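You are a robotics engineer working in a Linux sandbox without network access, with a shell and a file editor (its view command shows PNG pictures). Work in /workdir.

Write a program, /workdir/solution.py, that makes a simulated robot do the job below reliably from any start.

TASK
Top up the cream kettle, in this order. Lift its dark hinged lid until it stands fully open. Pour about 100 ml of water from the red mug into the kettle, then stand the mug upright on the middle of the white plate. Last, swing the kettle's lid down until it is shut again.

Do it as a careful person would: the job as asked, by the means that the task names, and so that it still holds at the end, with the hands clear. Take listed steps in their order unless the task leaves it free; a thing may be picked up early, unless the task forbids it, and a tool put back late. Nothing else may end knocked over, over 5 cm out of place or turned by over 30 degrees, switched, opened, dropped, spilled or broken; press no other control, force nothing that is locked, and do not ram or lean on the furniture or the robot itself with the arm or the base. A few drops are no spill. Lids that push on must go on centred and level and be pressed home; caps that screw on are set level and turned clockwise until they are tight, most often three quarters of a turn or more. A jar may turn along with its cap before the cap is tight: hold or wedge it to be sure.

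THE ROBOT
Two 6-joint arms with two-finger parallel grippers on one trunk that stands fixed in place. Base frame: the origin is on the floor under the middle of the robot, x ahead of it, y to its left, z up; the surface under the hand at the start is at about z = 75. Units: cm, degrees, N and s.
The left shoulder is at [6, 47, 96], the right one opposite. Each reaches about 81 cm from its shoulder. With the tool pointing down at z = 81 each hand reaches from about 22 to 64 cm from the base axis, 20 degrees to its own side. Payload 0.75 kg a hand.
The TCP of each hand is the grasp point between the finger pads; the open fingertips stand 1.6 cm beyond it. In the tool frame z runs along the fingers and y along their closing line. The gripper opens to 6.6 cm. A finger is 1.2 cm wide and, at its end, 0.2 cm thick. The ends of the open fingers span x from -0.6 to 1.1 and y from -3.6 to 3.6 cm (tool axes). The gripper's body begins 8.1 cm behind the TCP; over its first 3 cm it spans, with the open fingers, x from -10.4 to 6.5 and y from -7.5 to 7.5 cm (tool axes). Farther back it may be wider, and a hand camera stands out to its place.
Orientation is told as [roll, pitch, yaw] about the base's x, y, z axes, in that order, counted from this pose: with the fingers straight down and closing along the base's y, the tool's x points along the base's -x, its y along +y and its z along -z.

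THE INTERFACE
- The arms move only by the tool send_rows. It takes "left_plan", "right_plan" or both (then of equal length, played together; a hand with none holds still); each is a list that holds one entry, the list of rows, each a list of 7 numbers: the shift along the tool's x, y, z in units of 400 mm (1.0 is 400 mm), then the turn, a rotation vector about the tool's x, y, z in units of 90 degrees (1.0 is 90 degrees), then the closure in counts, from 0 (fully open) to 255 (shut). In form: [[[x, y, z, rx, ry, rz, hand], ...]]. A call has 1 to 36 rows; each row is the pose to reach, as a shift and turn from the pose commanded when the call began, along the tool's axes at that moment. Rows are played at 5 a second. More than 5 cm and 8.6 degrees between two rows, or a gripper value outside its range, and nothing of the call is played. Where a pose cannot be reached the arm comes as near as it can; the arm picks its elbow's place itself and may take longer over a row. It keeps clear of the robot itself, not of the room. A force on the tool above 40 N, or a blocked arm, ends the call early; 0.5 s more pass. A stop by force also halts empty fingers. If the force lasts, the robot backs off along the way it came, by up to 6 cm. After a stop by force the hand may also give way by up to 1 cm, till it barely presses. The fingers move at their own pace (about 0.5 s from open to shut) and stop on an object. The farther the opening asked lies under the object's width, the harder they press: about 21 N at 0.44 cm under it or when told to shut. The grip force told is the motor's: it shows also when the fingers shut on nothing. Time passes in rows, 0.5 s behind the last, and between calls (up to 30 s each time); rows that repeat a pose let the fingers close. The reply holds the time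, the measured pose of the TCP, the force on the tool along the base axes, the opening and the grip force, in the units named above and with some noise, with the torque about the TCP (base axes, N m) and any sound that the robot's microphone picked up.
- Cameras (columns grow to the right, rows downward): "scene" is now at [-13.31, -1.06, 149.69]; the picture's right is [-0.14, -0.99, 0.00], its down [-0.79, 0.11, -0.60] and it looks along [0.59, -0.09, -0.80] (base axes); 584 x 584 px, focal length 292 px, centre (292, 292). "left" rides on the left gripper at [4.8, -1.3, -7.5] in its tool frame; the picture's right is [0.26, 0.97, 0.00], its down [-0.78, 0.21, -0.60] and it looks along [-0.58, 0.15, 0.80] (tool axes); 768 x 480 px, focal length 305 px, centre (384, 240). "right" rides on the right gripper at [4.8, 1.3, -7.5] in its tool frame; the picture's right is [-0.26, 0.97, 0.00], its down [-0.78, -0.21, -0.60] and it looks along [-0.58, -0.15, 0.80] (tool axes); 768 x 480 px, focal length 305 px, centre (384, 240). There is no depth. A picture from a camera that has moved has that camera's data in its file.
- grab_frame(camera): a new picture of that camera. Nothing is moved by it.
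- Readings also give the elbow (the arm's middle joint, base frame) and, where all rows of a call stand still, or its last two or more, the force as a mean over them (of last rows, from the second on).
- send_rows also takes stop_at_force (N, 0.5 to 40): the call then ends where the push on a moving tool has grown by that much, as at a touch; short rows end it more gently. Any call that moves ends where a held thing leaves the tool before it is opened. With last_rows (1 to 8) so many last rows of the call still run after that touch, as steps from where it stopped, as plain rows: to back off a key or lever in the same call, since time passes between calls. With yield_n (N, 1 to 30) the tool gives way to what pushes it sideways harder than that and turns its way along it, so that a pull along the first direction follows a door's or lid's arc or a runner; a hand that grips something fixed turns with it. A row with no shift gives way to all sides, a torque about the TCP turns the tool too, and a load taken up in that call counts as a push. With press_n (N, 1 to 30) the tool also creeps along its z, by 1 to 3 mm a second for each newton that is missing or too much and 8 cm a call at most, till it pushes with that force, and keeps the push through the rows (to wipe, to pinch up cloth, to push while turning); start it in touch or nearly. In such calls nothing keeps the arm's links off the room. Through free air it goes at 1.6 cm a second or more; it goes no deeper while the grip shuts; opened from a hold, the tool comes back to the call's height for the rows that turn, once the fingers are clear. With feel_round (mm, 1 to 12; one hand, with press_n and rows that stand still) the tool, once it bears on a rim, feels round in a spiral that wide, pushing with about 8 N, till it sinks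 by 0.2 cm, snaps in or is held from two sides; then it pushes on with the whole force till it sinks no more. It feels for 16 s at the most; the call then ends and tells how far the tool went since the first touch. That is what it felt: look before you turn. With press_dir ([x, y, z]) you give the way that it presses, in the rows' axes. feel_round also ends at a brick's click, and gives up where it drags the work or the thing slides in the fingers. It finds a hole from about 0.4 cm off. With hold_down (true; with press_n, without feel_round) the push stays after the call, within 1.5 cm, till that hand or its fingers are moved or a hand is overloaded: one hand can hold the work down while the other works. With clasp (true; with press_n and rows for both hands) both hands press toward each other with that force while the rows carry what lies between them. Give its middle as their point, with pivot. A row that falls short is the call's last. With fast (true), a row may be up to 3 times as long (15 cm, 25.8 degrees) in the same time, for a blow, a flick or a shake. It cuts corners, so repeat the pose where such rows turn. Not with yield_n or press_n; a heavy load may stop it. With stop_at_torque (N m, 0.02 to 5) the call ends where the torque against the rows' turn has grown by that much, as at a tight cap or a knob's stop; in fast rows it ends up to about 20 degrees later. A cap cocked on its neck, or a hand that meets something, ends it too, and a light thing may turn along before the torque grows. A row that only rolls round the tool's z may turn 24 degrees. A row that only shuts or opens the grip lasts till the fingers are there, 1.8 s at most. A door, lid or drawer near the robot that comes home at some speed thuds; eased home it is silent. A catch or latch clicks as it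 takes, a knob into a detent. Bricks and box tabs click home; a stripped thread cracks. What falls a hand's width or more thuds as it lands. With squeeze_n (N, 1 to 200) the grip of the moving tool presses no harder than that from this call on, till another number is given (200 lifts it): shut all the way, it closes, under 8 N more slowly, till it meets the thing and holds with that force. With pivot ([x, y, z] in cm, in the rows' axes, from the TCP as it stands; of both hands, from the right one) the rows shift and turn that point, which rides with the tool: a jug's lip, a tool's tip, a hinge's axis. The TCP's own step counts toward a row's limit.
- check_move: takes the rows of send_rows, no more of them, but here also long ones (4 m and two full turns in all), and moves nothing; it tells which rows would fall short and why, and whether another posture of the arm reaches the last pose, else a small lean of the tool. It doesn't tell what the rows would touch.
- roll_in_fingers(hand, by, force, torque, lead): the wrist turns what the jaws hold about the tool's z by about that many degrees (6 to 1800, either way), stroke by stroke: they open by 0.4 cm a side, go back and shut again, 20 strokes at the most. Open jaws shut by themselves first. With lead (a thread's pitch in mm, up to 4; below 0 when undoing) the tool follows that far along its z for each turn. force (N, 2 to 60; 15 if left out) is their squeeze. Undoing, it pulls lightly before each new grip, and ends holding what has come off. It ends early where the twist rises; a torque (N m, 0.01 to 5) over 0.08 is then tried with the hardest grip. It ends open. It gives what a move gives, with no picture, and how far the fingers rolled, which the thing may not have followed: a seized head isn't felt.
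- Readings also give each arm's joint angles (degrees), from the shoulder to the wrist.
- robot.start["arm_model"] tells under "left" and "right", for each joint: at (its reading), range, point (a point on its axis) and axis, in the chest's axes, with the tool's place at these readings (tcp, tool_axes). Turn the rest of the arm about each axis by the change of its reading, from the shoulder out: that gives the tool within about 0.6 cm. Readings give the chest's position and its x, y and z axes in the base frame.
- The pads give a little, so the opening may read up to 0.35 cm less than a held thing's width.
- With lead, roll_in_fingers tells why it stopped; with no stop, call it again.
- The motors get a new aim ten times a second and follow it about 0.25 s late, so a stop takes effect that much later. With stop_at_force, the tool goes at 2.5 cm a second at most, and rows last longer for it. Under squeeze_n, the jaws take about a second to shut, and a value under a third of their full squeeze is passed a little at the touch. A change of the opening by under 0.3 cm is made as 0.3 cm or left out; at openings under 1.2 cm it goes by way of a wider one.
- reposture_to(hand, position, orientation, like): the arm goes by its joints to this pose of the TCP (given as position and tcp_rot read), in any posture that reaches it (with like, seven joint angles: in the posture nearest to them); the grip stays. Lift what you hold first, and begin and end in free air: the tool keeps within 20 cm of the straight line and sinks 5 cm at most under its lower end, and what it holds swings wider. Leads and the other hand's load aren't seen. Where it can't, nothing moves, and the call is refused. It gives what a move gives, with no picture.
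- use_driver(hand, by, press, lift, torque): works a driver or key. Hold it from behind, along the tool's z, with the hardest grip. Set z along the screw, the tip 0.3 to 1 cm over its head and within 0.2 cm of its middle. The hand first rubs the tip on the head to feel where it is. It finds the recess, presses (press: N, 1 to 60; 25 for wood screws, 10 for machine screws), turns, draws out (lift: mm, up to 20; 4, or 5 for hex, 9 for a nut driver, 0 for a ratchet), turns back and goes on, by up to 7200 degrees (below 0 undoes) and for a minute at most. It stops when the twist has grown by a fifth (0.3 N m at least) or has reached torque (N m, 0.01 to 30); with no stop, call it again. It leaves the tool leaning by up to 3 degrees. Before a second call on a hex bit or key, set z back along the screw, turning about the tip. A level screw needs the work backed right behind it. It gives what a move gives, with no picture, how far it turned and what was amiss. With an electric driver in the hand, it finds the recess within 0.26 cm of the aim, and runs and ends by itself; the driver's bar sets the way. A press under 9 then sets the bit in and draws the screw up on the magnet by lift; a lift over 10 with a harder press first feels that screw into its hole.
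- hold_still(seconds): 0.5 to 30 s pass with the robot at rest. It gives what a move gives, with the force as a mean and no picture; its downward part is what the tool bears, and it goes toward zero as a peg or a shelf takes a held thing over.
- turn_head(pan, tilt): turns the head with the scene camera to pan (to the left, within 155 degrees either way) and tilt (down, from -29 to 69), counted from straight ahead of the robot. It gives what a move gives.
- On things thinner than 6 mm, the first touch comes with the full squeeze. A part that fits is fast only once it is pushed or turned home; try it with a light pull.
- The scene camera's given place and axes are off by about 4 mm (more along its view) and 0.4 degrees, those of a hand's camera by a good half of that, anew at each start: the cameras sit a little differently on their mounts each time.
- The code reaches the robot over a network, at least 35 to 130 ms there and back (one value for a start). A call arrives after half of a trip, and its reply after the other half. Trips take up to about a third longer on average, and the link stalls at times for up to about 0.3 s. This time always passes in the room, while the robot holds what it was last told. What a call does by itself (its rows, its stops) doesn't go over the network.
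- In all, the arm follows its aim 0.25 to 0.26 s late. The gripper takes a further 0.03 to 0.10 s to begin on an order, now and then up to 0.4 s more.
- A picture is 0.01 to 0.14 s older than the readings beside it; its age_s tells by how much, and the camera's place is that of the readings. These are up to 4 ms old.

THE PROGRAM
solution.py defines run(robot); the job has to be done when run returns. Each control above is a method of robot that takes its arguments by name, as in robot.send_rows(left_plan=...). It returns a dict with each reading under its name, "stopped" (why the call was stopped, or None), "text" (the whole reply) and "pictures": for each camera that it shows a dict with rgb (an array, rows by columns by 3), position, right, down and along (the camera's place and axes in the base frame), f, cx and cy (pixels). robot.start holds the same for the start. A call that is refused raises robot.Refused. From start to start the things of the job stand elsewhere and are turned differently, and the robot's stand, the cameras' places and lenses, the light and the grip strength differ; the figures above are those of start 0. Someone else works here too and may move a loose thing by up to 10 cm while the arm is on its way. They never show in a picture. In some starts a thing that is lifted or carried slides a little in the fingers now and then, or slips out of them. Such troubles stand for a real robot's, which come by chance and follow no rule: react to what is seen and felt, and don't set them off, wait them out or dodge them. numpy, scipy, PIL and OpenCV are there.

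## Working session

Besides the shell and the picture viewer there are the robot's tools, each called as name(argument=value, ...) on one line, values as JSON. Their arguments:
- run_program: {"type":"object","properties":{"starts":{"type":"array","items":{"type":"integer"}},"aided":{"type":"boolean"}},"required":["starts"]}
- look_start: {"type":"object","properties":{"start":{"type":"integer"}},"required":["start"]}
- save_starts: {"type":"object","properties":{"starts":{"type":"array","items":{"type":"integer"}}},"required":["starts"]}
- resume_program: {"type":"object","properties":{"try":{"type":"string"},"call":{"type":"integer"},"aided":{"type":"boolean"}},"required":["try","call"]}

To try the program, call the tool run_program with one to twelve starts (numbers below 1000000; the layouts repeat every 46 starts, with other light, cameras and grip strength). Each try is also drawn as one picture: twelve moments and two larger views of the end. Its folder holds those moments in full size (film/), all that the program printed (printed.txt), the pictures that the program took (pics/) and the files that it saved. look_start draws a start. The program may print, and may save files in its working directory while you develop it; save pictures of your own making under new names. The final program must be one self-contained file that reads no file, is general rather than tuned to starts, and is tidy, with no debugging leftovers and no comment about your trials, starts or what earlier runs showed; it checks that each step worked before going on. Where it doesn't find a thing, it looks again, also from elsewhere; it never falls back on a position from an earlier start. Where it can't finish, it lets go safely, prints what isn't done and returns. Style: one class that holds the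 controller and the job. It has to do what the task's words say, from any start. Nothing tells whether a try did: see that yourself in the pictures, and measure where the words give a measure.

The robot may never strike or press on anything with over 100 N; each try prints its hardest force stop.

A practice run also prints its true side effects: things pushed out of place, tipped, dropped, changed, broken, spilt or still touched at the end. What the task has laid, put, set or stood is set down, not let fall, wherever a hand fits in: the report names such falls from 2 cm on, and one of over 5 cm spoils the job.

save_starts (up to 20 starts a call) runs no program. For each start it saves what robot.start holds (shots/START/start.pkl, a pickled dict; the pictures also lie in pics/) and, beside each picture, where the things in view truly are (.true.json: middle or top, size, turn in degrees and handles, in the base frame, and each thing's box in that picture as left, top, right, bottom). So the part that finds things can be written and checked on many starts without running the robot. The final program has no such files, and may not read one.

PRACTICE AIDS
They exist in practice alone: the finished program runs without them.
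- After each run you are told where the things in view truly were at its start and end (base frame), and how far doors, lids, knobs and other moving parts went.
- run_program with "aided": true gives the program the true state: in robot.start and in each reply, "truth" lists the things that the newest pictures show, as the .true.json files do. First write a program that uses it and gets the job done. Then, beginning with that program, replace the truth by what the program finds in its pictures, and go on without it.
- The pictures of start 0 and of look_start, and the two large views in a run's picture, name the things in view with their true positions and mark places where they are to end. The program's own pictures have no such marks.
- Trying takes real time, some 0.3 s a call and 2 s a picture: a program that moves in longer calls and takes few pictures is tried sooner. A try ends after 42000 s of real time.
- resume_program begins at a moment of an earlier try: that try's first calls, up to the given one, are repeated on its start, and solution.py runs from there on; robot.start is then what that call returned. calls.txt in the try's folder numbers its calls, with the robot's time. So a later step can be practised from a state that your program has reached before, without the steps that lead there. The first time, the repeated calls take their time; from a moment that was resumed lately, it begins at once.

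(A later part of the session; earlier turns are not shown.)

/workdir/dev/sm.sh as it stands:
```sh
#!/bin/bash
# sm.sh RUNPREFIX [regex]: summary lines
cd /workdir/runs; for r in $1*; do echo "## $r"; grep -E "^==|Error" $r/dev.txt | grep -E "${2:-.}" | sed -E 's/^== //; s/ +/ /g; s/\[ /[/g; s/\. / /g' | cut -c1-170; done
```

run_program(starts=[2,3,7,10,21,34,31,35], aided=true)

```text
start 2: the program ran to its end; ended at 850 s after 295 calls; force stops 0; side effects: spilled 5 ml or g; something was spilt; picture: runs/022_start2/film.png
truly, at the start (base frame, cm): kettle lid middle [52.6, 13.5, 94.9], turned to -0.0 degrees (shut 0.0, open 82.0); mug middle [34.5, -7.0, 79.7], turned -60.0 degrees; kettle middle [51.6, 16.1, 84.8], turned 112.0 degrees; side plate middle [31.0, -32.1, 76.1], turned -162.0 degrees; teaspoon middle [35.0, 65.0, 75.7], turned -90.0 degrees
truly, at the end (base frame, cm): kettle lid middle [52.6, 13.8, 94.9], turned to -0.0 degrees (shut 0.0, open 82.0); mug middle [29.7, -33.8, 80.2], turned -119.0 degrees; kettle middle [51.5, 16.4, 84.8], turned 113.0 degrees; side plate middle [31.0, -32.1, 76.1], turned -162.0 degrees; lid middle [57.0, 37.0, 85.3], turned -80.0 degrees; mug middle [73.9, 11.3, 79.8], turned -20.0 degrees; choc spread jar middle [57.0, 37.0, 80.5], turned -80.0 degrees; salt drum middle [81.5, 25.5, 84.0], turned -65.0 degrees; steel mixing bowl middle [77.6, -13.5, 80.2], turned -90.0 degrees; chocolate-smeared mug middle [89.5, 5.8, 79.8], turned -39.0 degrees; checked tea towel middle [67.9, -20.7, 75.2], its own corners [[62.0, -39.5, 75.1], [61.9, -39.4, 75.3], [87.4, -23.5, 75.3], [87.5, -23.6, 75.1]], 51% lying open
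truly, parts that move: kettle lid turns from 0 (shut) to 82 (open) degrees: -0 at the start, -0 to 82 on the way, -0 at the end; dial turns from 0 (shut) to 355 (open) degrees: 0 at the start, 0 to 0 on the way, 0 at the end; kettle switch turns from 0 (shut) to 14 (open) degrees: 0 at the start, 0 to 0 on the way, 0 at the end; kitchen scale tare button slides from 0 (shut) to 2 (open) mm: -0 at the start, -0 to -0 on the way, -0 at the end
trouble: the kettle isn't as it should be
trouble: the kettle isn't as it should be
poured about 107 ml
trouble: the left arm has no clear way
trouble: the left arm has no clear way
trouble: the left arm has no clear way
trouble: the left arm has no clear way
trouble: the left arm has no clear way
trouble: the left arm has no clear way
trouble: the left arm has no clear way
trouble: the left arm has no clear way
trouble: the left arm has no clear way
trouble: the left arm has no clear way
trouble: the left arm has no clear way
trouble: the left arm has no clear way
not done: shut the lid

start 3: the program ran to its end; ended at 764 s after 244 calls; force stops 0; side effects: spilled 11 ml or g; something was spilt; picture: runs/022_start3/film.png
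truly, at the start (base frame, cm): kettle lid middle [52.4, 11.2, 94.9], turned to -0.0 degrees (shut 0.0, open 82.0); mug middle [32.0, -16.0, 79.7], turned 93.0 degrees; kettle middle [50.1, 12.8, 84.8], turned 146.0 degrees; side plate middle [30.0, -34.0, 76.1], turned 94.0 degrees; teaspoon middle [35.0, 60.0, 75.7], turned -90.0 degrees
truly, at the end (base frame, cm): kettle lid middle [52.4, 11.3, 95.2], turned to 2.9 degrees (shut 0.0, open 82.0); mug middle [28.6, -32.5, 80.2], turned 129.0 degrees; kettle middle [50.1, 12.9, 84.8], turned 145.0 degrees; side plate middle [30.0, -34.0, 76.1], turned 94.0 degrees; lid middle [57.0, 32.0, 85.3], turned -80.0 degrees; choc spread jar middle [57.0, 32.0, 80.5], turned -80.0 degrees; mug middle [73.9, 6.3, 79.8], turned -20.0 degrees; chocolate-smeared mug middle [89.5, 0.8, 79.8], turned -39.0 degrees; steel mixing bowl middle [77.6, -18.5, 80.2], turned -90.0 degrees
truly, parts that move: kettle lid turns from 0 (shut) to 82 (open) degrees: -0 at the start, -0 to 82 on the way, 2.9 at the end; dial turns from 0 (shut) to 355 (open) degrees: 0 at the start, 0 to 0 on the way, 0 at the end; kettle switch turns from 0 (shut) to 14 (open) degrees: -0 at the start, -0 to -0 on the way, 0 at the end; kitchen scale tare button slides from 0 (shut) to 2 (open) mm: -0 at the start, -0 to -0 on the way, -0 at the end
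poured about 98 ml
trouble: the left arm has no clear way
trouble: the left arm has no clear way
trouble: the left arm has no clear way
trouble: the left arm has no clear way
trouble: the left arm has no clear way
trouble: the left arm has no clear way
trouble: the left arm has no clear way
trouble: the left arm has no clear way
trouble: the left arm has no clear way
trouble: the left arm has no clear way
trouble: the left arm has no clear way
trouble: the left arm has no clear way
not done: shut the lid

start 7: the program ran to its end; ended at 717 s after 253 calls; force stops 0; side effects: spilled 6 ml or g; something was spilt; picture: runs/022_start7/film.png
truly, at the start (base frame, cm): kettle lid middle [53.2, 18.7, 94.9], turned to -0.0 degrees (shut 0.0, open 82.0); mug middle [29.6, 3.1, 79.7], turned 143.0 degrees; kettle middle [52.4, 21.4, 84.8], turned 109.0 degrees; side plate middle [30.2, -28.1, 76.1], turned 83.0 degrees
truly, at the end (base frame, cm): kettle lid middle [52.9, 19.0, 94.9], turned to -0.0 degrees (shut 0.0, open 82.0); mug middle [29.7, -26.8, 80.2], turned 105.0 degrees; kettle middle [52.1, 21.6, 84.8], turned 108.0 degrees; side plate middle [30.2, -28.1, 76.1], turned 83.0 degrees; lid middle [57.0, 42.0, 85.3], turned -80.0 degrees; teaspoon middle [35.0, 70.0, 75.7], turned -90.0 degrees; choc spread jar middle [57.0, 42.0, 80.5], turned -80.0 degrees
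truly, parts that move: kettle lid turns from 0 (shut) to 82 (open) degrees: -0 at the start, -0 to 82 on the way, -0 at the end; kettle switch turns from 0 (shut) to 14 (open) degrees: -0 at the start, -0 to -0 on the way, 0 at the end; kitchen scale tare button slides from 0 (shut) to 2 (open) mm: -0 at the start, -0 to -0 on the way, -0 at the end
poured about 103 ml
trouble: the plate isn't as it should be
trouble: the plate isn't as it should be
done

start 10: the program ran to its end; ended at 24 s after 12 calls; force stops 0; side effects: none; picture: runs/022_start10/film.png
truly, at the start (base frame, cm): kettle lid middle [61.9, 18.9, 94.9], turned to -0.0 degrees (shut 0.0, open 82.0); mug middle [37.5, -3.7, 79.7], turned -166.0 degrees; kettle middle [59.1, 18.6, 84.8], turned -173.0 degrees; side plate middle [33.9, -23.0, 76.1], turned -89.0 degrees; teaspoon middle [40.0, 75.0, 75.7], turned -90.0 degrees
truly, at the end (base frame, cm): kettle lid middle [61.9, 18.9, 94.9], turned to -0.0 degrees (shut 0.0, open 82.0); mug middle [37.5, -3.7, 79.7], turned -166.0 degrees; kettle middle [59.1, 18.6, 84.8], turned -173.0 degrees; side plate middle [33.9, -23.0, 76.1], turned -89.0 degrees; lid middle [62.0, 47.0, 85.3], turned -80.0 degrees; teaspoon middle [40.0, 75.0, 75.7], turned -90.0 degrees
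truly, parts that move: kettle lid turns from 0 (shut) to 82 (open) degrees: -0 at the start, -0 to -0 on the way, -0 at the end
trouble: no arm reaches well enough to free the lid
trouble: no arm reaches well enough to free the lid
trouble: no arm reaches well enough to free the lid
trouble: no arm reaches well enough to free the lid
trouble: no arm reaches well enough to free the lid
trouble: no arm reaches well enough to free the lid
not done: open the lid, pour the water, stand the mug on the plate, shut the lid

start 21: the program ran to its end; ended at 728 s after 254 calls; force stops 0; side effects: spilled 7 ml or g; something was spilt; picture: runs/022_start21/film.png
truly, at the start (base frame, cm): kettle lid middle [57.3, 4.8, 94.9], turned to -0.0 degrees (shut 0.0, open 82.0); mug middle [36.6, -2.3, 79.7], turned 167.0 degrees; kettle middle [57.1, 7.6, 84.8], turned 96.0 degrees; side plate middle [31.7, -43.3, 76.1], turned 74.0 degrees; teaspoon middle [35.0, 60.0, 75.7], turned -90.0 degrees
truly, at the end (base frame, cm): kettle lid middle [57.1, 4.7, 95.2], turned to 2.9 degrees (shut 0.0, open 82.0); mug middle [33.5, -42.5, 80.2], turned 13.0 degrees; kettle middle [56.9, 7.5, 84.8], turned 95.0 degrees; side plate middle [31.7, -43.3, 76.1], turned 74.0 degrees; mug middle [73.9, 6.3, 79.8], turned -20.0 degrees; lid middle [57.0, 32.0, 85.3], turned -80.0 degrees; salt drum lid middle [81.5, 20.5, 92.8], turned -65.0 degrees; choc spread jar middle [57.0, 32.0, 80.5], turned -80.0 degrees; salt drum middle [81.5, 20.5, 84.0], turned -65.0 degrees; steel mixing bowl middle [77.6, -18.5, 80.2], turned -90.0 degrees; chocolate-smeared mug middle [89.5, 0.8, 79.8], turned -39.0 degrees; checked tea towel middle [67.9, -25.7, 75.2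], its own corners [[62.0, -44.5, 75.1], [61.9, -44.4, 75.3], [87.4, -28.5, 75.3], [87.4, -28.6, 75.1]], 51% lying open
truly, parts that move: kettle lid turns from 0 (shut) to 82 (open) degrees: -0 at the start, -0 to 82 on the way, 2.9 at the end; dial turns from 0 (shut) to 355 (open) degrees: 0 at the start, 0 to 0 on the way, 0 at the end; kettle switch turns from 0 (shut) to 14 (open) degrees: 0 at the start, 0 to 0 on the way, 0 at the end
trouble: the left arm was stopped: stopped in row 20 (left hand): the held thing left the tool; the commanded pose is now the measured one
poured about 100 ml
trouble: the left arm has no clear way
trouble: the left arm has no clear way
trouble: the left arm has no clear way
trouble: the left arm has no clear way
trouble: the left arm has no clear way
trouble: the left arm has no clear way
trouble: the left arm has no clear way
trouble: the left arm has no clear way
trouble: the left arm has no clear way
trouble: the left arm has no clear way
trouble: the left arm has no clear way
trouble: the left arm has no clear way
not done: shut the lid

start 34: the program ran to its end; ended at 187 s after 72 calls; force stops 0; side effects: none; picture: runs/022_start34/film.png
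truly, at the start (base frame, cm): kettle lid middle [54.2, 23.0, 94.9], turned to -0.0 degrees (shut 0.0, open 82.0); mug middle [36.3, -5.4, 79.7], turned -55.0 degrees; kettle middle [51.4, 23.3, 84.8], turned 175.0 degrees; side plate middle [30.7, -31.6, 76.1], turned -83.0 degrees
truly, at the end (base frame, cm): kettle lid middle [54.3, 23.1, 95.2], turned to 2.9 degrees (shut 0.0, open 82.0); mug middle [36.3, -5.4, 79.7], turned -55.0 degrees; kettle middle [51.5, 23.4, 84.8], turned 175.0 degrees; side plate middle [30.7, -31.6, 76.1], turned -83.0 degrees; lid middle [57.0, 42.0, 85.3], turned -80.0 degrees; teaspoon middle [35.0, 70.0, 75.7], turned -90.0 degrees; choc spread jar middle [57.0, 42.0, 80.5], turned -80.0 degrees
truly, parts that move: kettle lid turns from 0 (shut) to 82 (open) degrees: -0 at the start, -0 to 12.5 on the way, 2.9 at the end; kettle switch turns from 0 (shut) to 14 (open) degrees: -0 at the start, -0 to -0 on the way, 0 at the end; kitchen scale tare button slides from 0 (shut) to 2 (open) mm: -0 at the start, -0 to -0 on the way, -0 at the end
trouble: the kettle isn't as it should be
trouble: the kettle isn't as it should be
trouble: the kettle isn't as it should be
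trouble: the kettle isn't as it should be
trouble: the kettle isn't as it should be
trouble: the kettle isn't as it should be
not done: open the lid, pour the water, stand the mug on the plate, shut the lid

start 31: the program ran to its end; ended at 728 s after 234 calls; force stops 0; side effects: none; picture: runs/022_start31/film.png
truly, at the start (base frame, cm): kettle lid middle [46.8, 13.6, 94.9], turned to -0.0 degrees (shut 0.0, open 82.0); mug middle [34.9, -16.1, 79.7], turned 116.0 degrees; kettle middle [49.4, 14.6, 84.8], turned 23.0 degrees; side plate middle [37.5, -37.5, 76.1], turned -88.0 degrees
truly, at the end (base frame, cm): kettle lid middle [47.7, 13.4, 95.2], turned to 2.8 degrees (shut 0.0, open 82.0); mug middle [39.1, -35.8, 80.2], turned 52.0 degrees; kettle middle [50.4, 14.1, 84.8], turned 16.0 degrees; side plate middle [37.5, -37.5, 76.1], turned -88.0 degrees; teaspoon middle [35.0, 60.0, 75.7], turned -90.0 degrees; dial middle [55.0, 69.5, 79.8], turned to 0.0 degrees (shut 0.0, open 355.0); lid middle [57.0, 32.0, 85.3], turned -80.0 degrees
truly, parts that move: kettle lid turns from 0 (shut) to 82 (open) degrees: -0 at the start, -0 to 82 on the way, 2.8 at the end; dial turns from 0 (shut) to 355 (open) degrees: 0 at the start, 0 to 0 on the way, 0 at the end; kettle switch turns from 0 (shut) to 14 (open) degrees: -0 at the start, -0 to -0 on the way, 0 at the end; kitchen scale tare button slides from 0 (shut) to 2 (open) mm: -0 at the start, -0 to -0 on the way, -0 at the end
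poured about 92 ml
trouble: the left arm was stopped: stopped in row 18 (left hand): the held thing left the tool; the commanded pose is now the measured one
trouble: the kettle isn't as it should be
trouble: the kettle isn't as it should be
trouble: the kettle isn't as it should be
trouble: the kettle isn't as it should be
trouble: the kettle isn't as it should be
not done: shut the lid

start 35: the program ran to its end; ended at 649 s after 239 calls; force stops 0; side effects: none; picture: runs/022_start35/film.png
truly, at the start (base frame, cm): kettle lid middle [49.0, 10.8, 94.9], turned to -0.0 degrees (shut 0.0, open 82.0); mug middle [39.8, -18.6, 79.7], turned -54.0 degrees; kettle middle [51.7, 9.8, 84.8], turned -20.0 degrees; side plate middle [34.0, -40.4, 76.1], turned -120.0 degrees
truly, at the end (base frame, cm): kettle lid middle [49.0, 10.8, 94.9], turned to -0.0 degrees (shut 0.0, open 82.0); mug middle [33.6, -41.9, 80.2], turned -108.0 degrees; kettle middle [51.6, 9.8, 84.8], turned -20.0 degrees; side plate middle [34.0, -40.4, 76.1], turned -120.0 degrees; teaspoon middle [35.0, 65.0, 75.7], turned -90.0 degrees; lid middle [57.0, 37.0, 85.3], turned -80.0 degrees; dial middle [55.0, 74.5, 79.8], turned to 0.0 degrees (shut 0.0, open 355.0)
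truly, parts that move: kettle lid turns from 0 (shut) to 82 (open) degrees: -0 at the start, -0 to 82 on the way, -0 at the end; dial turns from 0 (shut) to 355 (open) degrees: 0 at the start, 0 to 0 on the way, 0 at the end; kettle switch turns from 0 (shut) to 14 (open) degrees: -0 at the start, -0 to -0 on the way, 0 at the end; kitchen scale tare button slides from 0 (shut) to 2 (open) mm: -0 at the start, -0 to -0 on the way, -0 at the end
poured about 92 ml
done
```

```bash
cd /workdir; dev/sm.sh 022 'plan (free|pour .*[]t]$)|Error' | tr '\n' ';' | sed 's/##/\n/g; s/plan //g'
```

```text
 022_start10;
 022_start2;free the lid 3.5 right;free the lid 3.7 right;free the lid 3.3 right;pour 3.3 0 left;pour 3.0 [0 120 12.5 6 ];pour 2.9 [80 240 12.5 0 ];
 022_start21;free the lid 0.8 right;pour 7.8 1 left;pour 4.0 [20 75 15.5 6 ];
 022_start3;free the lid 3.9 right;pour 5.5 2 left;pour 6.0 [40 75 15.5 6 ];
 022_start31;free the lid 0.0 left;pour 2.5 2 left;pour 0.4 [80 270 3.5 0 ];
 022_start34;free the lid 3.8 left;free the lid 3.8 left;free the lid 3.8 left;free the lid 3.8 left;free the lid 3.8 left;free the lid 3.8 left;
 022_start35;free the lid 0.0 left;pour 2.5 3 left;pour 0.4 [90 150 3.5 0 ];
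 022_start7;free the lid 2.3 left;pour 2.9 0 left;pour 2.8 [350 285 12.5 0 ];
```

```bash
cd /workdir && ls && ls runs | tail -20 && wc -l src/*.py && cat src/a_geom.py src/b_arm.py
```

```text
dev
mont.py
old
pics
runs
shots
solution.py
src
start0
summ.py
v
018_start14
018_start33
018_start4
019_start0
019_start28
020_start13
020_start20
020_start9
021_start11
021_start13
021_start20
021_start34
022_start10
022_start2
022_start21
022_start3
022_start31
022_start34
022_start35
022_start7
  214 src/a_geom.py
  114 src/b_arm.py
  248 src/c_vision.py
  210 src/d_plan.py
  240 src/e_ctrl.py
   71 src/f_lid.py
  174 src/g_job.py
 1271 total
"""Top up the kettle: open its lid, pour 100 ml from the mug, stand the mug on the plate, shut the lid.

Lengths are in cm and angles in degrees. A pose is a 4 x 4 matrix, and most helpers also take arrays of them.
The frames of the kettle, the mug and the plate lie in the middle of the rim, x toward the handle and z up.
"""
import itertools

import cv2
import numpy as np
from scipy import ndimage, optimize
from scipy.sparse.csgraph import dijkstra
from scipy.spatial import cKDTree
from scipy.spatial.transform import Rotation, Slerp

X, Y, Z = np.eye(3)
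POUR_ML = 100.0
TABLE_Z = 75.0

KETTLE_HEIGHT, KETTLE_R, MOUTH_R, SPOUT_REACH = 19.6, 5.85, 5.45, 2.15
LID_R, LID_CUT_X, LID_OPEN, LID_AJAR = 5.93, -4.25, 82.0, 3.0
HINGE, KNOB, KNOB_R = np.array([5.8, 0, 0.3]), np.array([-1.6, 0, 2.6]), 1.25
MUG_HEIGHT, MUG_R, MUG_GLAZE_R, MUG_INNER_R, MUG_DEPTH = 9.5, 3.9, 3.78, 3.4, 8.9
ML_PER_CM = 35.2  # of water standing in the mug
BRIM = 0.1  # how high water stands over the lip before it runs
PLATE_HEIGHT, PLATE_R, PLATE_WELL = 2.2, 10.0, 0.8
DARK, PALE, RED, NOT_RED, WOOD = range(5)


# ---------------------------------------------------------------- geometry

def length(v):
    return np.linalg.norm(v, axis=-1)


def unit(v):
    return np.asarray(v, float) / length(v)[..., None]


def wrap(angle):
    return (angle + 180.0) % 360.0 - 180.0


def ramp(value, low, high):
    return np.clip((value - low) / (high - low), 0, 1)


def heading(angle):
    a = np.radians(angle)
    return np.stack([np.cos(a), np.sin(a), np.zeros_like(a)], -1)


def bearing(v):
    return np.degrees(np.arctan2(v[..., 1], v[..., 0]))


def shift(direction, distance=1.0):
    vector = np.asarray(distance)[..., None] * direction
    pose = np.tile(np.eye(4), vector.shape[:-1] + (1, 1))
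    pose[..., :3, 3] = vector
    return pose


def turn(axis, angle):
    cross = np.pad(np.cross(np.eye(3), axis), (0, 1))
    a = np.radians(angle)[..., None, None]
    return np.eye(4) + np.sin(a) * cross + (1 - np.cos(a)) * cross @ cross


def twist(vector):
    """The turn that a rotation vector stands for."""
    return turn(unit(vector + 1e-12), length(vector))


def twist_of(pose):
    return Rotation.from_matrix(pose[..., :3, :3]).as_rotvec(degrees=True)


def spot(pose):
    return pose[..., :3, 3]


def attitude(pose):
    return shift(-spot(pose)) @ pose


def yaw_of(pose):
    return bearing(pose[..., :3, 0])


def tilt_of(pose):
    return np.degrees(np.arccos(np.clip(pose[..., 2, 2], -1, 1)))


def upright(position, yaw):
    return shift(position) @ turn(Z, yaw)


def invert(pose):
    return np.linalg.inv(pose)


def place(pose, points):
    return points @ np.swapaxes(pose[..., :3, :3], -1, -2) + spot(pose)[..., None, :]


def paces(poses, step, swing):
    """How far along a path each of its poses lies, in paces of step cm or swing degrees."""
    moves = invert(poses[:-1]) @ poses[1:]
    return np.r_[0, np.cumsum(np.maximum(length(spot(moves)) / step, length(twist_of(moves)) / swing) + 1e-6)]


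def resample(poses, marks, wanted):
    wanted = np.clip(wanted, marks[0], marks[-1])
    result = shift(np.column_stack([np.interp(wanted, marks, column) for column in spot(poses).T]))
    result[:, :3, :3] = Slerp(marks, Rotation.from_matrix(poses[:, :3, :3]))(wanted).as_matrix()
    return result


def subdivide(poses, step, swing):
    marks = paces(poses, step, swing)
    return resample(poses, marks, np.linspace(0, marks[-1], int(marks[-1]) + 2))


def combinations(*choices):
    return np.array(list(itertools.product(*choices)), float).T


# ---------------------------------------------------------------- shapes, as clouds of surface points

def circle(radius, z=0.0, start=0.0, end=360.0, count=120):
    return radius * heading(np.linspace(start, end, count, endpoint=False)) + z * Z


def polyline(corners, gap):
    corners = np.asarray(corners, float)
    run = np.r_[0, np.cumsum(length(np.diff(corners, axis=0)))]
    at = np.linspace(0, run[-1], int(run[-1] / gap) + 2)
    return np.column_stack([np.interp(at, run, column) for column in corners.T])


def lathe(profile, gap):
    return np.vstack([circle(r, z, count=int(2 * np.pi * r / gap) + 1) for r, z in polyline(profile, gap)])


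def tube(corners, radius, gap):
    """A round bar along a line of (x, z) corners."""
    line = polyline([(x, 0, z) for x, z in corners], gap)
    side = np.cross(unit(np.gradient(line, axis=0)), Y)
    return np.vstack([line + a * side + b * Y for a, b, _ in circle(radius, count=int(2 * np.pi * radius / gap) + 1)])


def box(xs, ys, zs, gap):
    axes = [np.linspace(a, b, int(np.ceil(abs(b - a) / gap)) + 1) for a, b in (xs, ys, zs)]
    points = np.stack(np.meshgrid(*axes), -1).reshape(-1, 3)
    return points[((points == points.min(0)) | (points == points.max(0))).any(1)]


def painted(*parts):
    return np.vstack([p for p, _ in parts]), np.concatenate([np.full(len(p), colour) for p, colour in parts])


def lid_pose(angle):
    """The lid's pose in the kettle's frame."""
    return shift(HINGE) @ turn(Y, angle) @ shift(-HINGE)


def lid_shape(gap):
    dome = lathe([(0, 1.35), (2.5, 1.2), (4.5, 0.8), (LID_R, 0.35), (LID_R, 0.05), (0, 0.05)], gap)
    knob = lathe([(0, 0.45), (0.9, 0.45), (KNOB_R, 0), (0.4, -0.6), (0.4, -1.3)], gap)
    return np.vstack([dome[dome[:, 0] > LID_CUT_X], KNOB + knob])


def with_spout(points):
    """Draws points of the kettle's round wall out into its spout."""
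    beak = np.exp(-(bearing(-points) / 20) ** 2) * ramp(points[:, 2], -5, 0)
    return points + SPOUT_REACH * beak[:, None] * heading(bearing(points))


def kettle_shape(gap, lid_angle=None):
    body = with_spout(lathe([(KETTLE_R, 0), (7.6, -18.0)], gap))
    handle = tube([(6, -1.8), (9.8, -1.4), (11.6, -2.4), (12.4, -4.5), (12.5, -12.5), (11.4, -14.6), (7.5, -15.8)], 1.15, gap)
    parts = [(body, PALE), (lathe([(7.75, -18.2), (7.75, -KETTLE_HEIGHT)], gap), DARK), (handle, DARK)]
    if lid_angle is not None:
        mouth = np.vstack([body[body[:, 2] > -gap / 2] * share for share in np.arange(0.9, 0, -gap / 8)])
        parts += [(mouth, DARK), (place(lid_pose(lid_angle), lid_shape(gap)), DARK)]
    return painted(*parts)


def mug_shape(gap):
    handle = tube([(3.9, -1.7), (5.6, -1.4), (6.7, -2.3), (7.0, -3.8), (6.2, -5.8), (3.9, -7.6)], 0.75, gap)
    return painted((lathe([(MUG_R, -0.2), (MUG_R, -MUG_HEIGHT), (0, -MUG_HEIGHT)], gap), RED), (handle, RED),
                   (lathe([(MUG_GLAZE_R, 0), (0, 0)], gap), NOT_RED))


def plate_shape(gap):
    return painted((lathe([(PLATE_R, 0), (6, PLATE_WELL - PLATE_HEIGHT), (0, PLATE_WELL - PLATE_HEIGHT)], gap), PALE))


def finger_shape(side, opening, gap):
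    """One finger in the tool's frame: a wedge that widens from its tip toward the rail."""
    slices = []
    for z in np.r_[np.arange(1.6, -4.2, -gap), np.arange(-4.2, -7.6, -gap)]:
        t = min(1.0, (1.6 - z) / 5.8)
        slices.append(box((-0.35 - 1.95 * t, 0.85 + 1.5 * t), (0, 0.2 + 2.2 * t), (z, z), gap))
    return (np.vstack(slices) + opening / 2 * Y) * [1, side, 1]


def hand_shape(gap, opening=None):
    """The rail, the motor, the wrist, the camera brackets and, given their opening, the fingers."""
    parts = [box((-3.3, 2), (-7.5, 7.5), (-9.8, -7.5), gap), box((-3.5, 2.5), (-3, 3), (-23, -9.8), gap),
             box((-10.6, -3.5), (-2.6, 2.6), (-13.3, -9.3), gap), box((2, 6.5), (-2.8, 2.8), (-9.2, -7), gap)]
    return np.vstack(parts + [finger_shape(side, opening, gap / 2) for side in (-1, 1) if opening is not None])


# ---------------------------------------------------------------- the arms and the room round them

SHOULDERS = {"left": np.array([6.0, 47.0, 96.0]), "right": np.array([6.0, -47.0, 96.0])}
UPPER_ARM, FOREARM, WRIST_TO_TCP, UPPER_ARM_KINK = 30.585, 30.0, 19.98, 11.24
LOWEST = np.array([-175, -104, 2, -175, 6, -175])  # the wrist is kept bent one way, off its singular pose
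HIGHEST = np.array([175, 70, 150, 175, 126, 175])
JOINT_PLAY = np.array([0.25, 1.05, 0.45, 0.4, 0.35, 0.4])  # how far friction holds each joint behind its command
JOINT_SAG = np.array([0, -0.3, 0, 0, 0, 0])  # and how far the arm's weight does
FULL_OPENING = 6.6
TRUNK_FRONT, TRUNK_TOP = 19.0, 84.0
DOWN = turn(Y, 180)


def joints_of(hand, tool):
    wrist = spot(tool) - WRIST_TO_TCP * tool[..., :3, 2] - SHOULDERS[hand]
    reach = length(wrist)

    def corner(near, far):
        return np.degrees(np.arccos(np.clip((near ** 2 + reach ** 2 - far ** 2) / (2 * near * reach), -1, 1)))

    slope = np.degrees(np.arccos(wrist[..., 2] / reach))
    upper, fore = slope - corner(UPPER_ARM, FOREARM) - UPPER_ARM_KINK, slope + corner(FOREARM, UPPER_ARM)
    rest = turn(Y, -fore) @ turn(Z, -bearing(wrist)) @ tool
    return np.stack([bearing(wrist), upper, fore - upper,
                     bearing(rest[..., :2, 2]), tilt_of(rest), bearing(rest[..., 2, :2] * [-1, 1])], -1)


def tool_of(hand, joints):
    waist, shoulder, elbow, roll, bend, spin = np.moveaxis(joints, -1, 0)
    return (shift(SHOULDERS[hand]) @ turn(Z, waist) @ turn(Y, shoulder + UPPER_ARM_KINK) @ shift(Z, UPPER_ARM)
            @ turn(Y, elbow - UPPER_ARM_KINK) @ shift(Z, FOREARM)
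            @ turn(Z, roll) @ turn(Y, bend) @ turn(Z, spin) @ shift(Z, WRIST_TO_TCP))


def parking(hand):
    outward = 18 * np.sign(SHOULDERS[hand][1])
    return upright(SHOULDERS[hand] + 30 * heading(outward) + 19 * Z, outward) @ DOWN


def unease(margin):
    """The cost of a margin: none from 1 on, and growing without bound as it shrinks to nothing."""
    return np.where(margin > 0, (1 / np.clip(margin, 1e-3, 1) - 1) ** 2, np.inf)


def strain(hand, tools):
    """The cost of poses for being near full stretch, a joint's limit, or the hand meeting its own arm."""
    joints = joints_of(hand, tools)
    forearm = turn(Z, -joints[..., 5]) @ turn(Y, -joints[..., 4])
    bracket = place(np.swapaxes(forearm, -1, -2), np.array([[-10.6, -2.6, 6.7], [-10.6, 2.6, 6.7]]))
    margins = [ramp(joints[..., 2], 39, 58),
               ramp(length((spot(tools) - SHOULDERS[hand])[..., :2]), 13, 21),
               ramp(np.minimum(joints - LOWEST, HIGHEST - joints).min(-1), 0, 16),
               ramp(length(np.maximum(bracket, [-np.inf, -np.inf, 0])).min(-1), 4, 7)]
    return unease(np.array(margins)).sum(0)


def crowding(hand, tools, room, body, wanted):
    """The cost of poses for bringing a cloud or the forearm nearer than wanted to the things, the table or the trunk."""
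    points = place(tools, body)
    trunk = np.hypot(np.maximum(points[..., 0] - TRUNK_FRONT, 0), np.maximum(points[..., 2] - TRUNK_TOP, 0))
    gaps = np.min([room.query(points, distance_upper_bound=wanted)[0], points[..., 2] - TABLE_Z, trunk], 0)
    straight = tool_of(hand, joints_of(hand, tools) * [1, 1, 1, 0, 0, 0])
    forearm = place(straight, np.outer(WRIST_TO_TCP + np.arange(0, FOREARM, 3), -Z))
    arm_gaps = room.query(forearm, distance_upper_bound=wanted + 3)[0] - 3
    return unease(ramp(np.minimum(gaps.min(-1), arm_gaps.min(-1)), 0.8, wanted))


def route(hand, start, goal, room, body, mug_in_tool=None):
    """A clear path between two poses through a random web of waypoints; a held mug is kept from tipping."""
    rng, count = np.random.default_rng(0), 160
    to_wrist = shift(Z, -WRIST_TO_TCP)
    ends = np.array([start, goal]) @ to_wrist
    share = rng.uniform(0, 1, count)
    like = attitude(resample(ends, [0, 1], rng.uniform(-0.5, 1.5, count)))
    if mug_in_tool is None:
        level = np.tile(DOWN, (count, 1, 1))
    else:
        level = turn(Z, yaw_of(like @ mug_in_tool)) @ attitude(invert(mug_in_tool))
    like[::2] = level[::2]
    spin = turn(Z, rng.uniform(-180, 180, count) * rng.choice([0, 0.3, 1], count))
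    scatter = rng.normal([0, 0, 4], 6, (count, 3))
    nodes = np.concatenate([ends, shift(spot(resample(ends, [0, 1], share)) + scatter) @ spin @ like])
    nodes = nodes[(strain(hand, nodes @ invert(to_wrist)) < 2) | (np.arange(count + 2) < 2)]
    joints = joints_of(hand, nodes @ invert(to_wrist))
    costs = length((joints[:, None] - joints) * [1, 1, 0.6, 0.3, 0.4, 0.2]) + 3

    def leg(a, b):
        return subdivide(nodes[[a, b]], 1.5, 4) @ invert(to_wrist)

    def hardship(tools):
        if np.abs(np.diff(joints_of(hand, tools), axis=0)).max() > 30:
            return np.inf
        each = strain(hand, tools) + crowding(hand, tools, room, body, 5.0)
        if mug_in_tool is not None:
            tilts = tilt_of(tools @ mug_in_tool)
            each += np.where(tilts > 5 + tilt_of([start, goal] @ mug_in_tool).max(), np.inf, tilts / 30)
        at_an_end = np.min([length(spot(tools) - spot(end)) + length(twist_of(invert(end) @ tools)) / 4 for end in (start, goal)], 0) < 3
        return 4 * np.where(at_an_end, np.minimum(each, 10), each).sum()

    judged = set()
    while True:
        total, before = dijkstra(costs, indices=0, return_predecessors=True)
        if total[1] > 2000:
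            raise RuntimeError(f"the {hand} arm has no clear way")
        legs = [(before[1], 1)]
        while legs[0][0]:
            legs.insert(0, (before[legs[0][0]], legs[0][0]))
        if judged.issuperset(legs):
            return [leg(a, b) for a, b in legs]
        for a, b in set(legs) - judged:
            costs[a, b] = costs[b, a] = costs[a, b] + hardship(leg(a, b))
            judged.update([(a, b), (b, a)])
```

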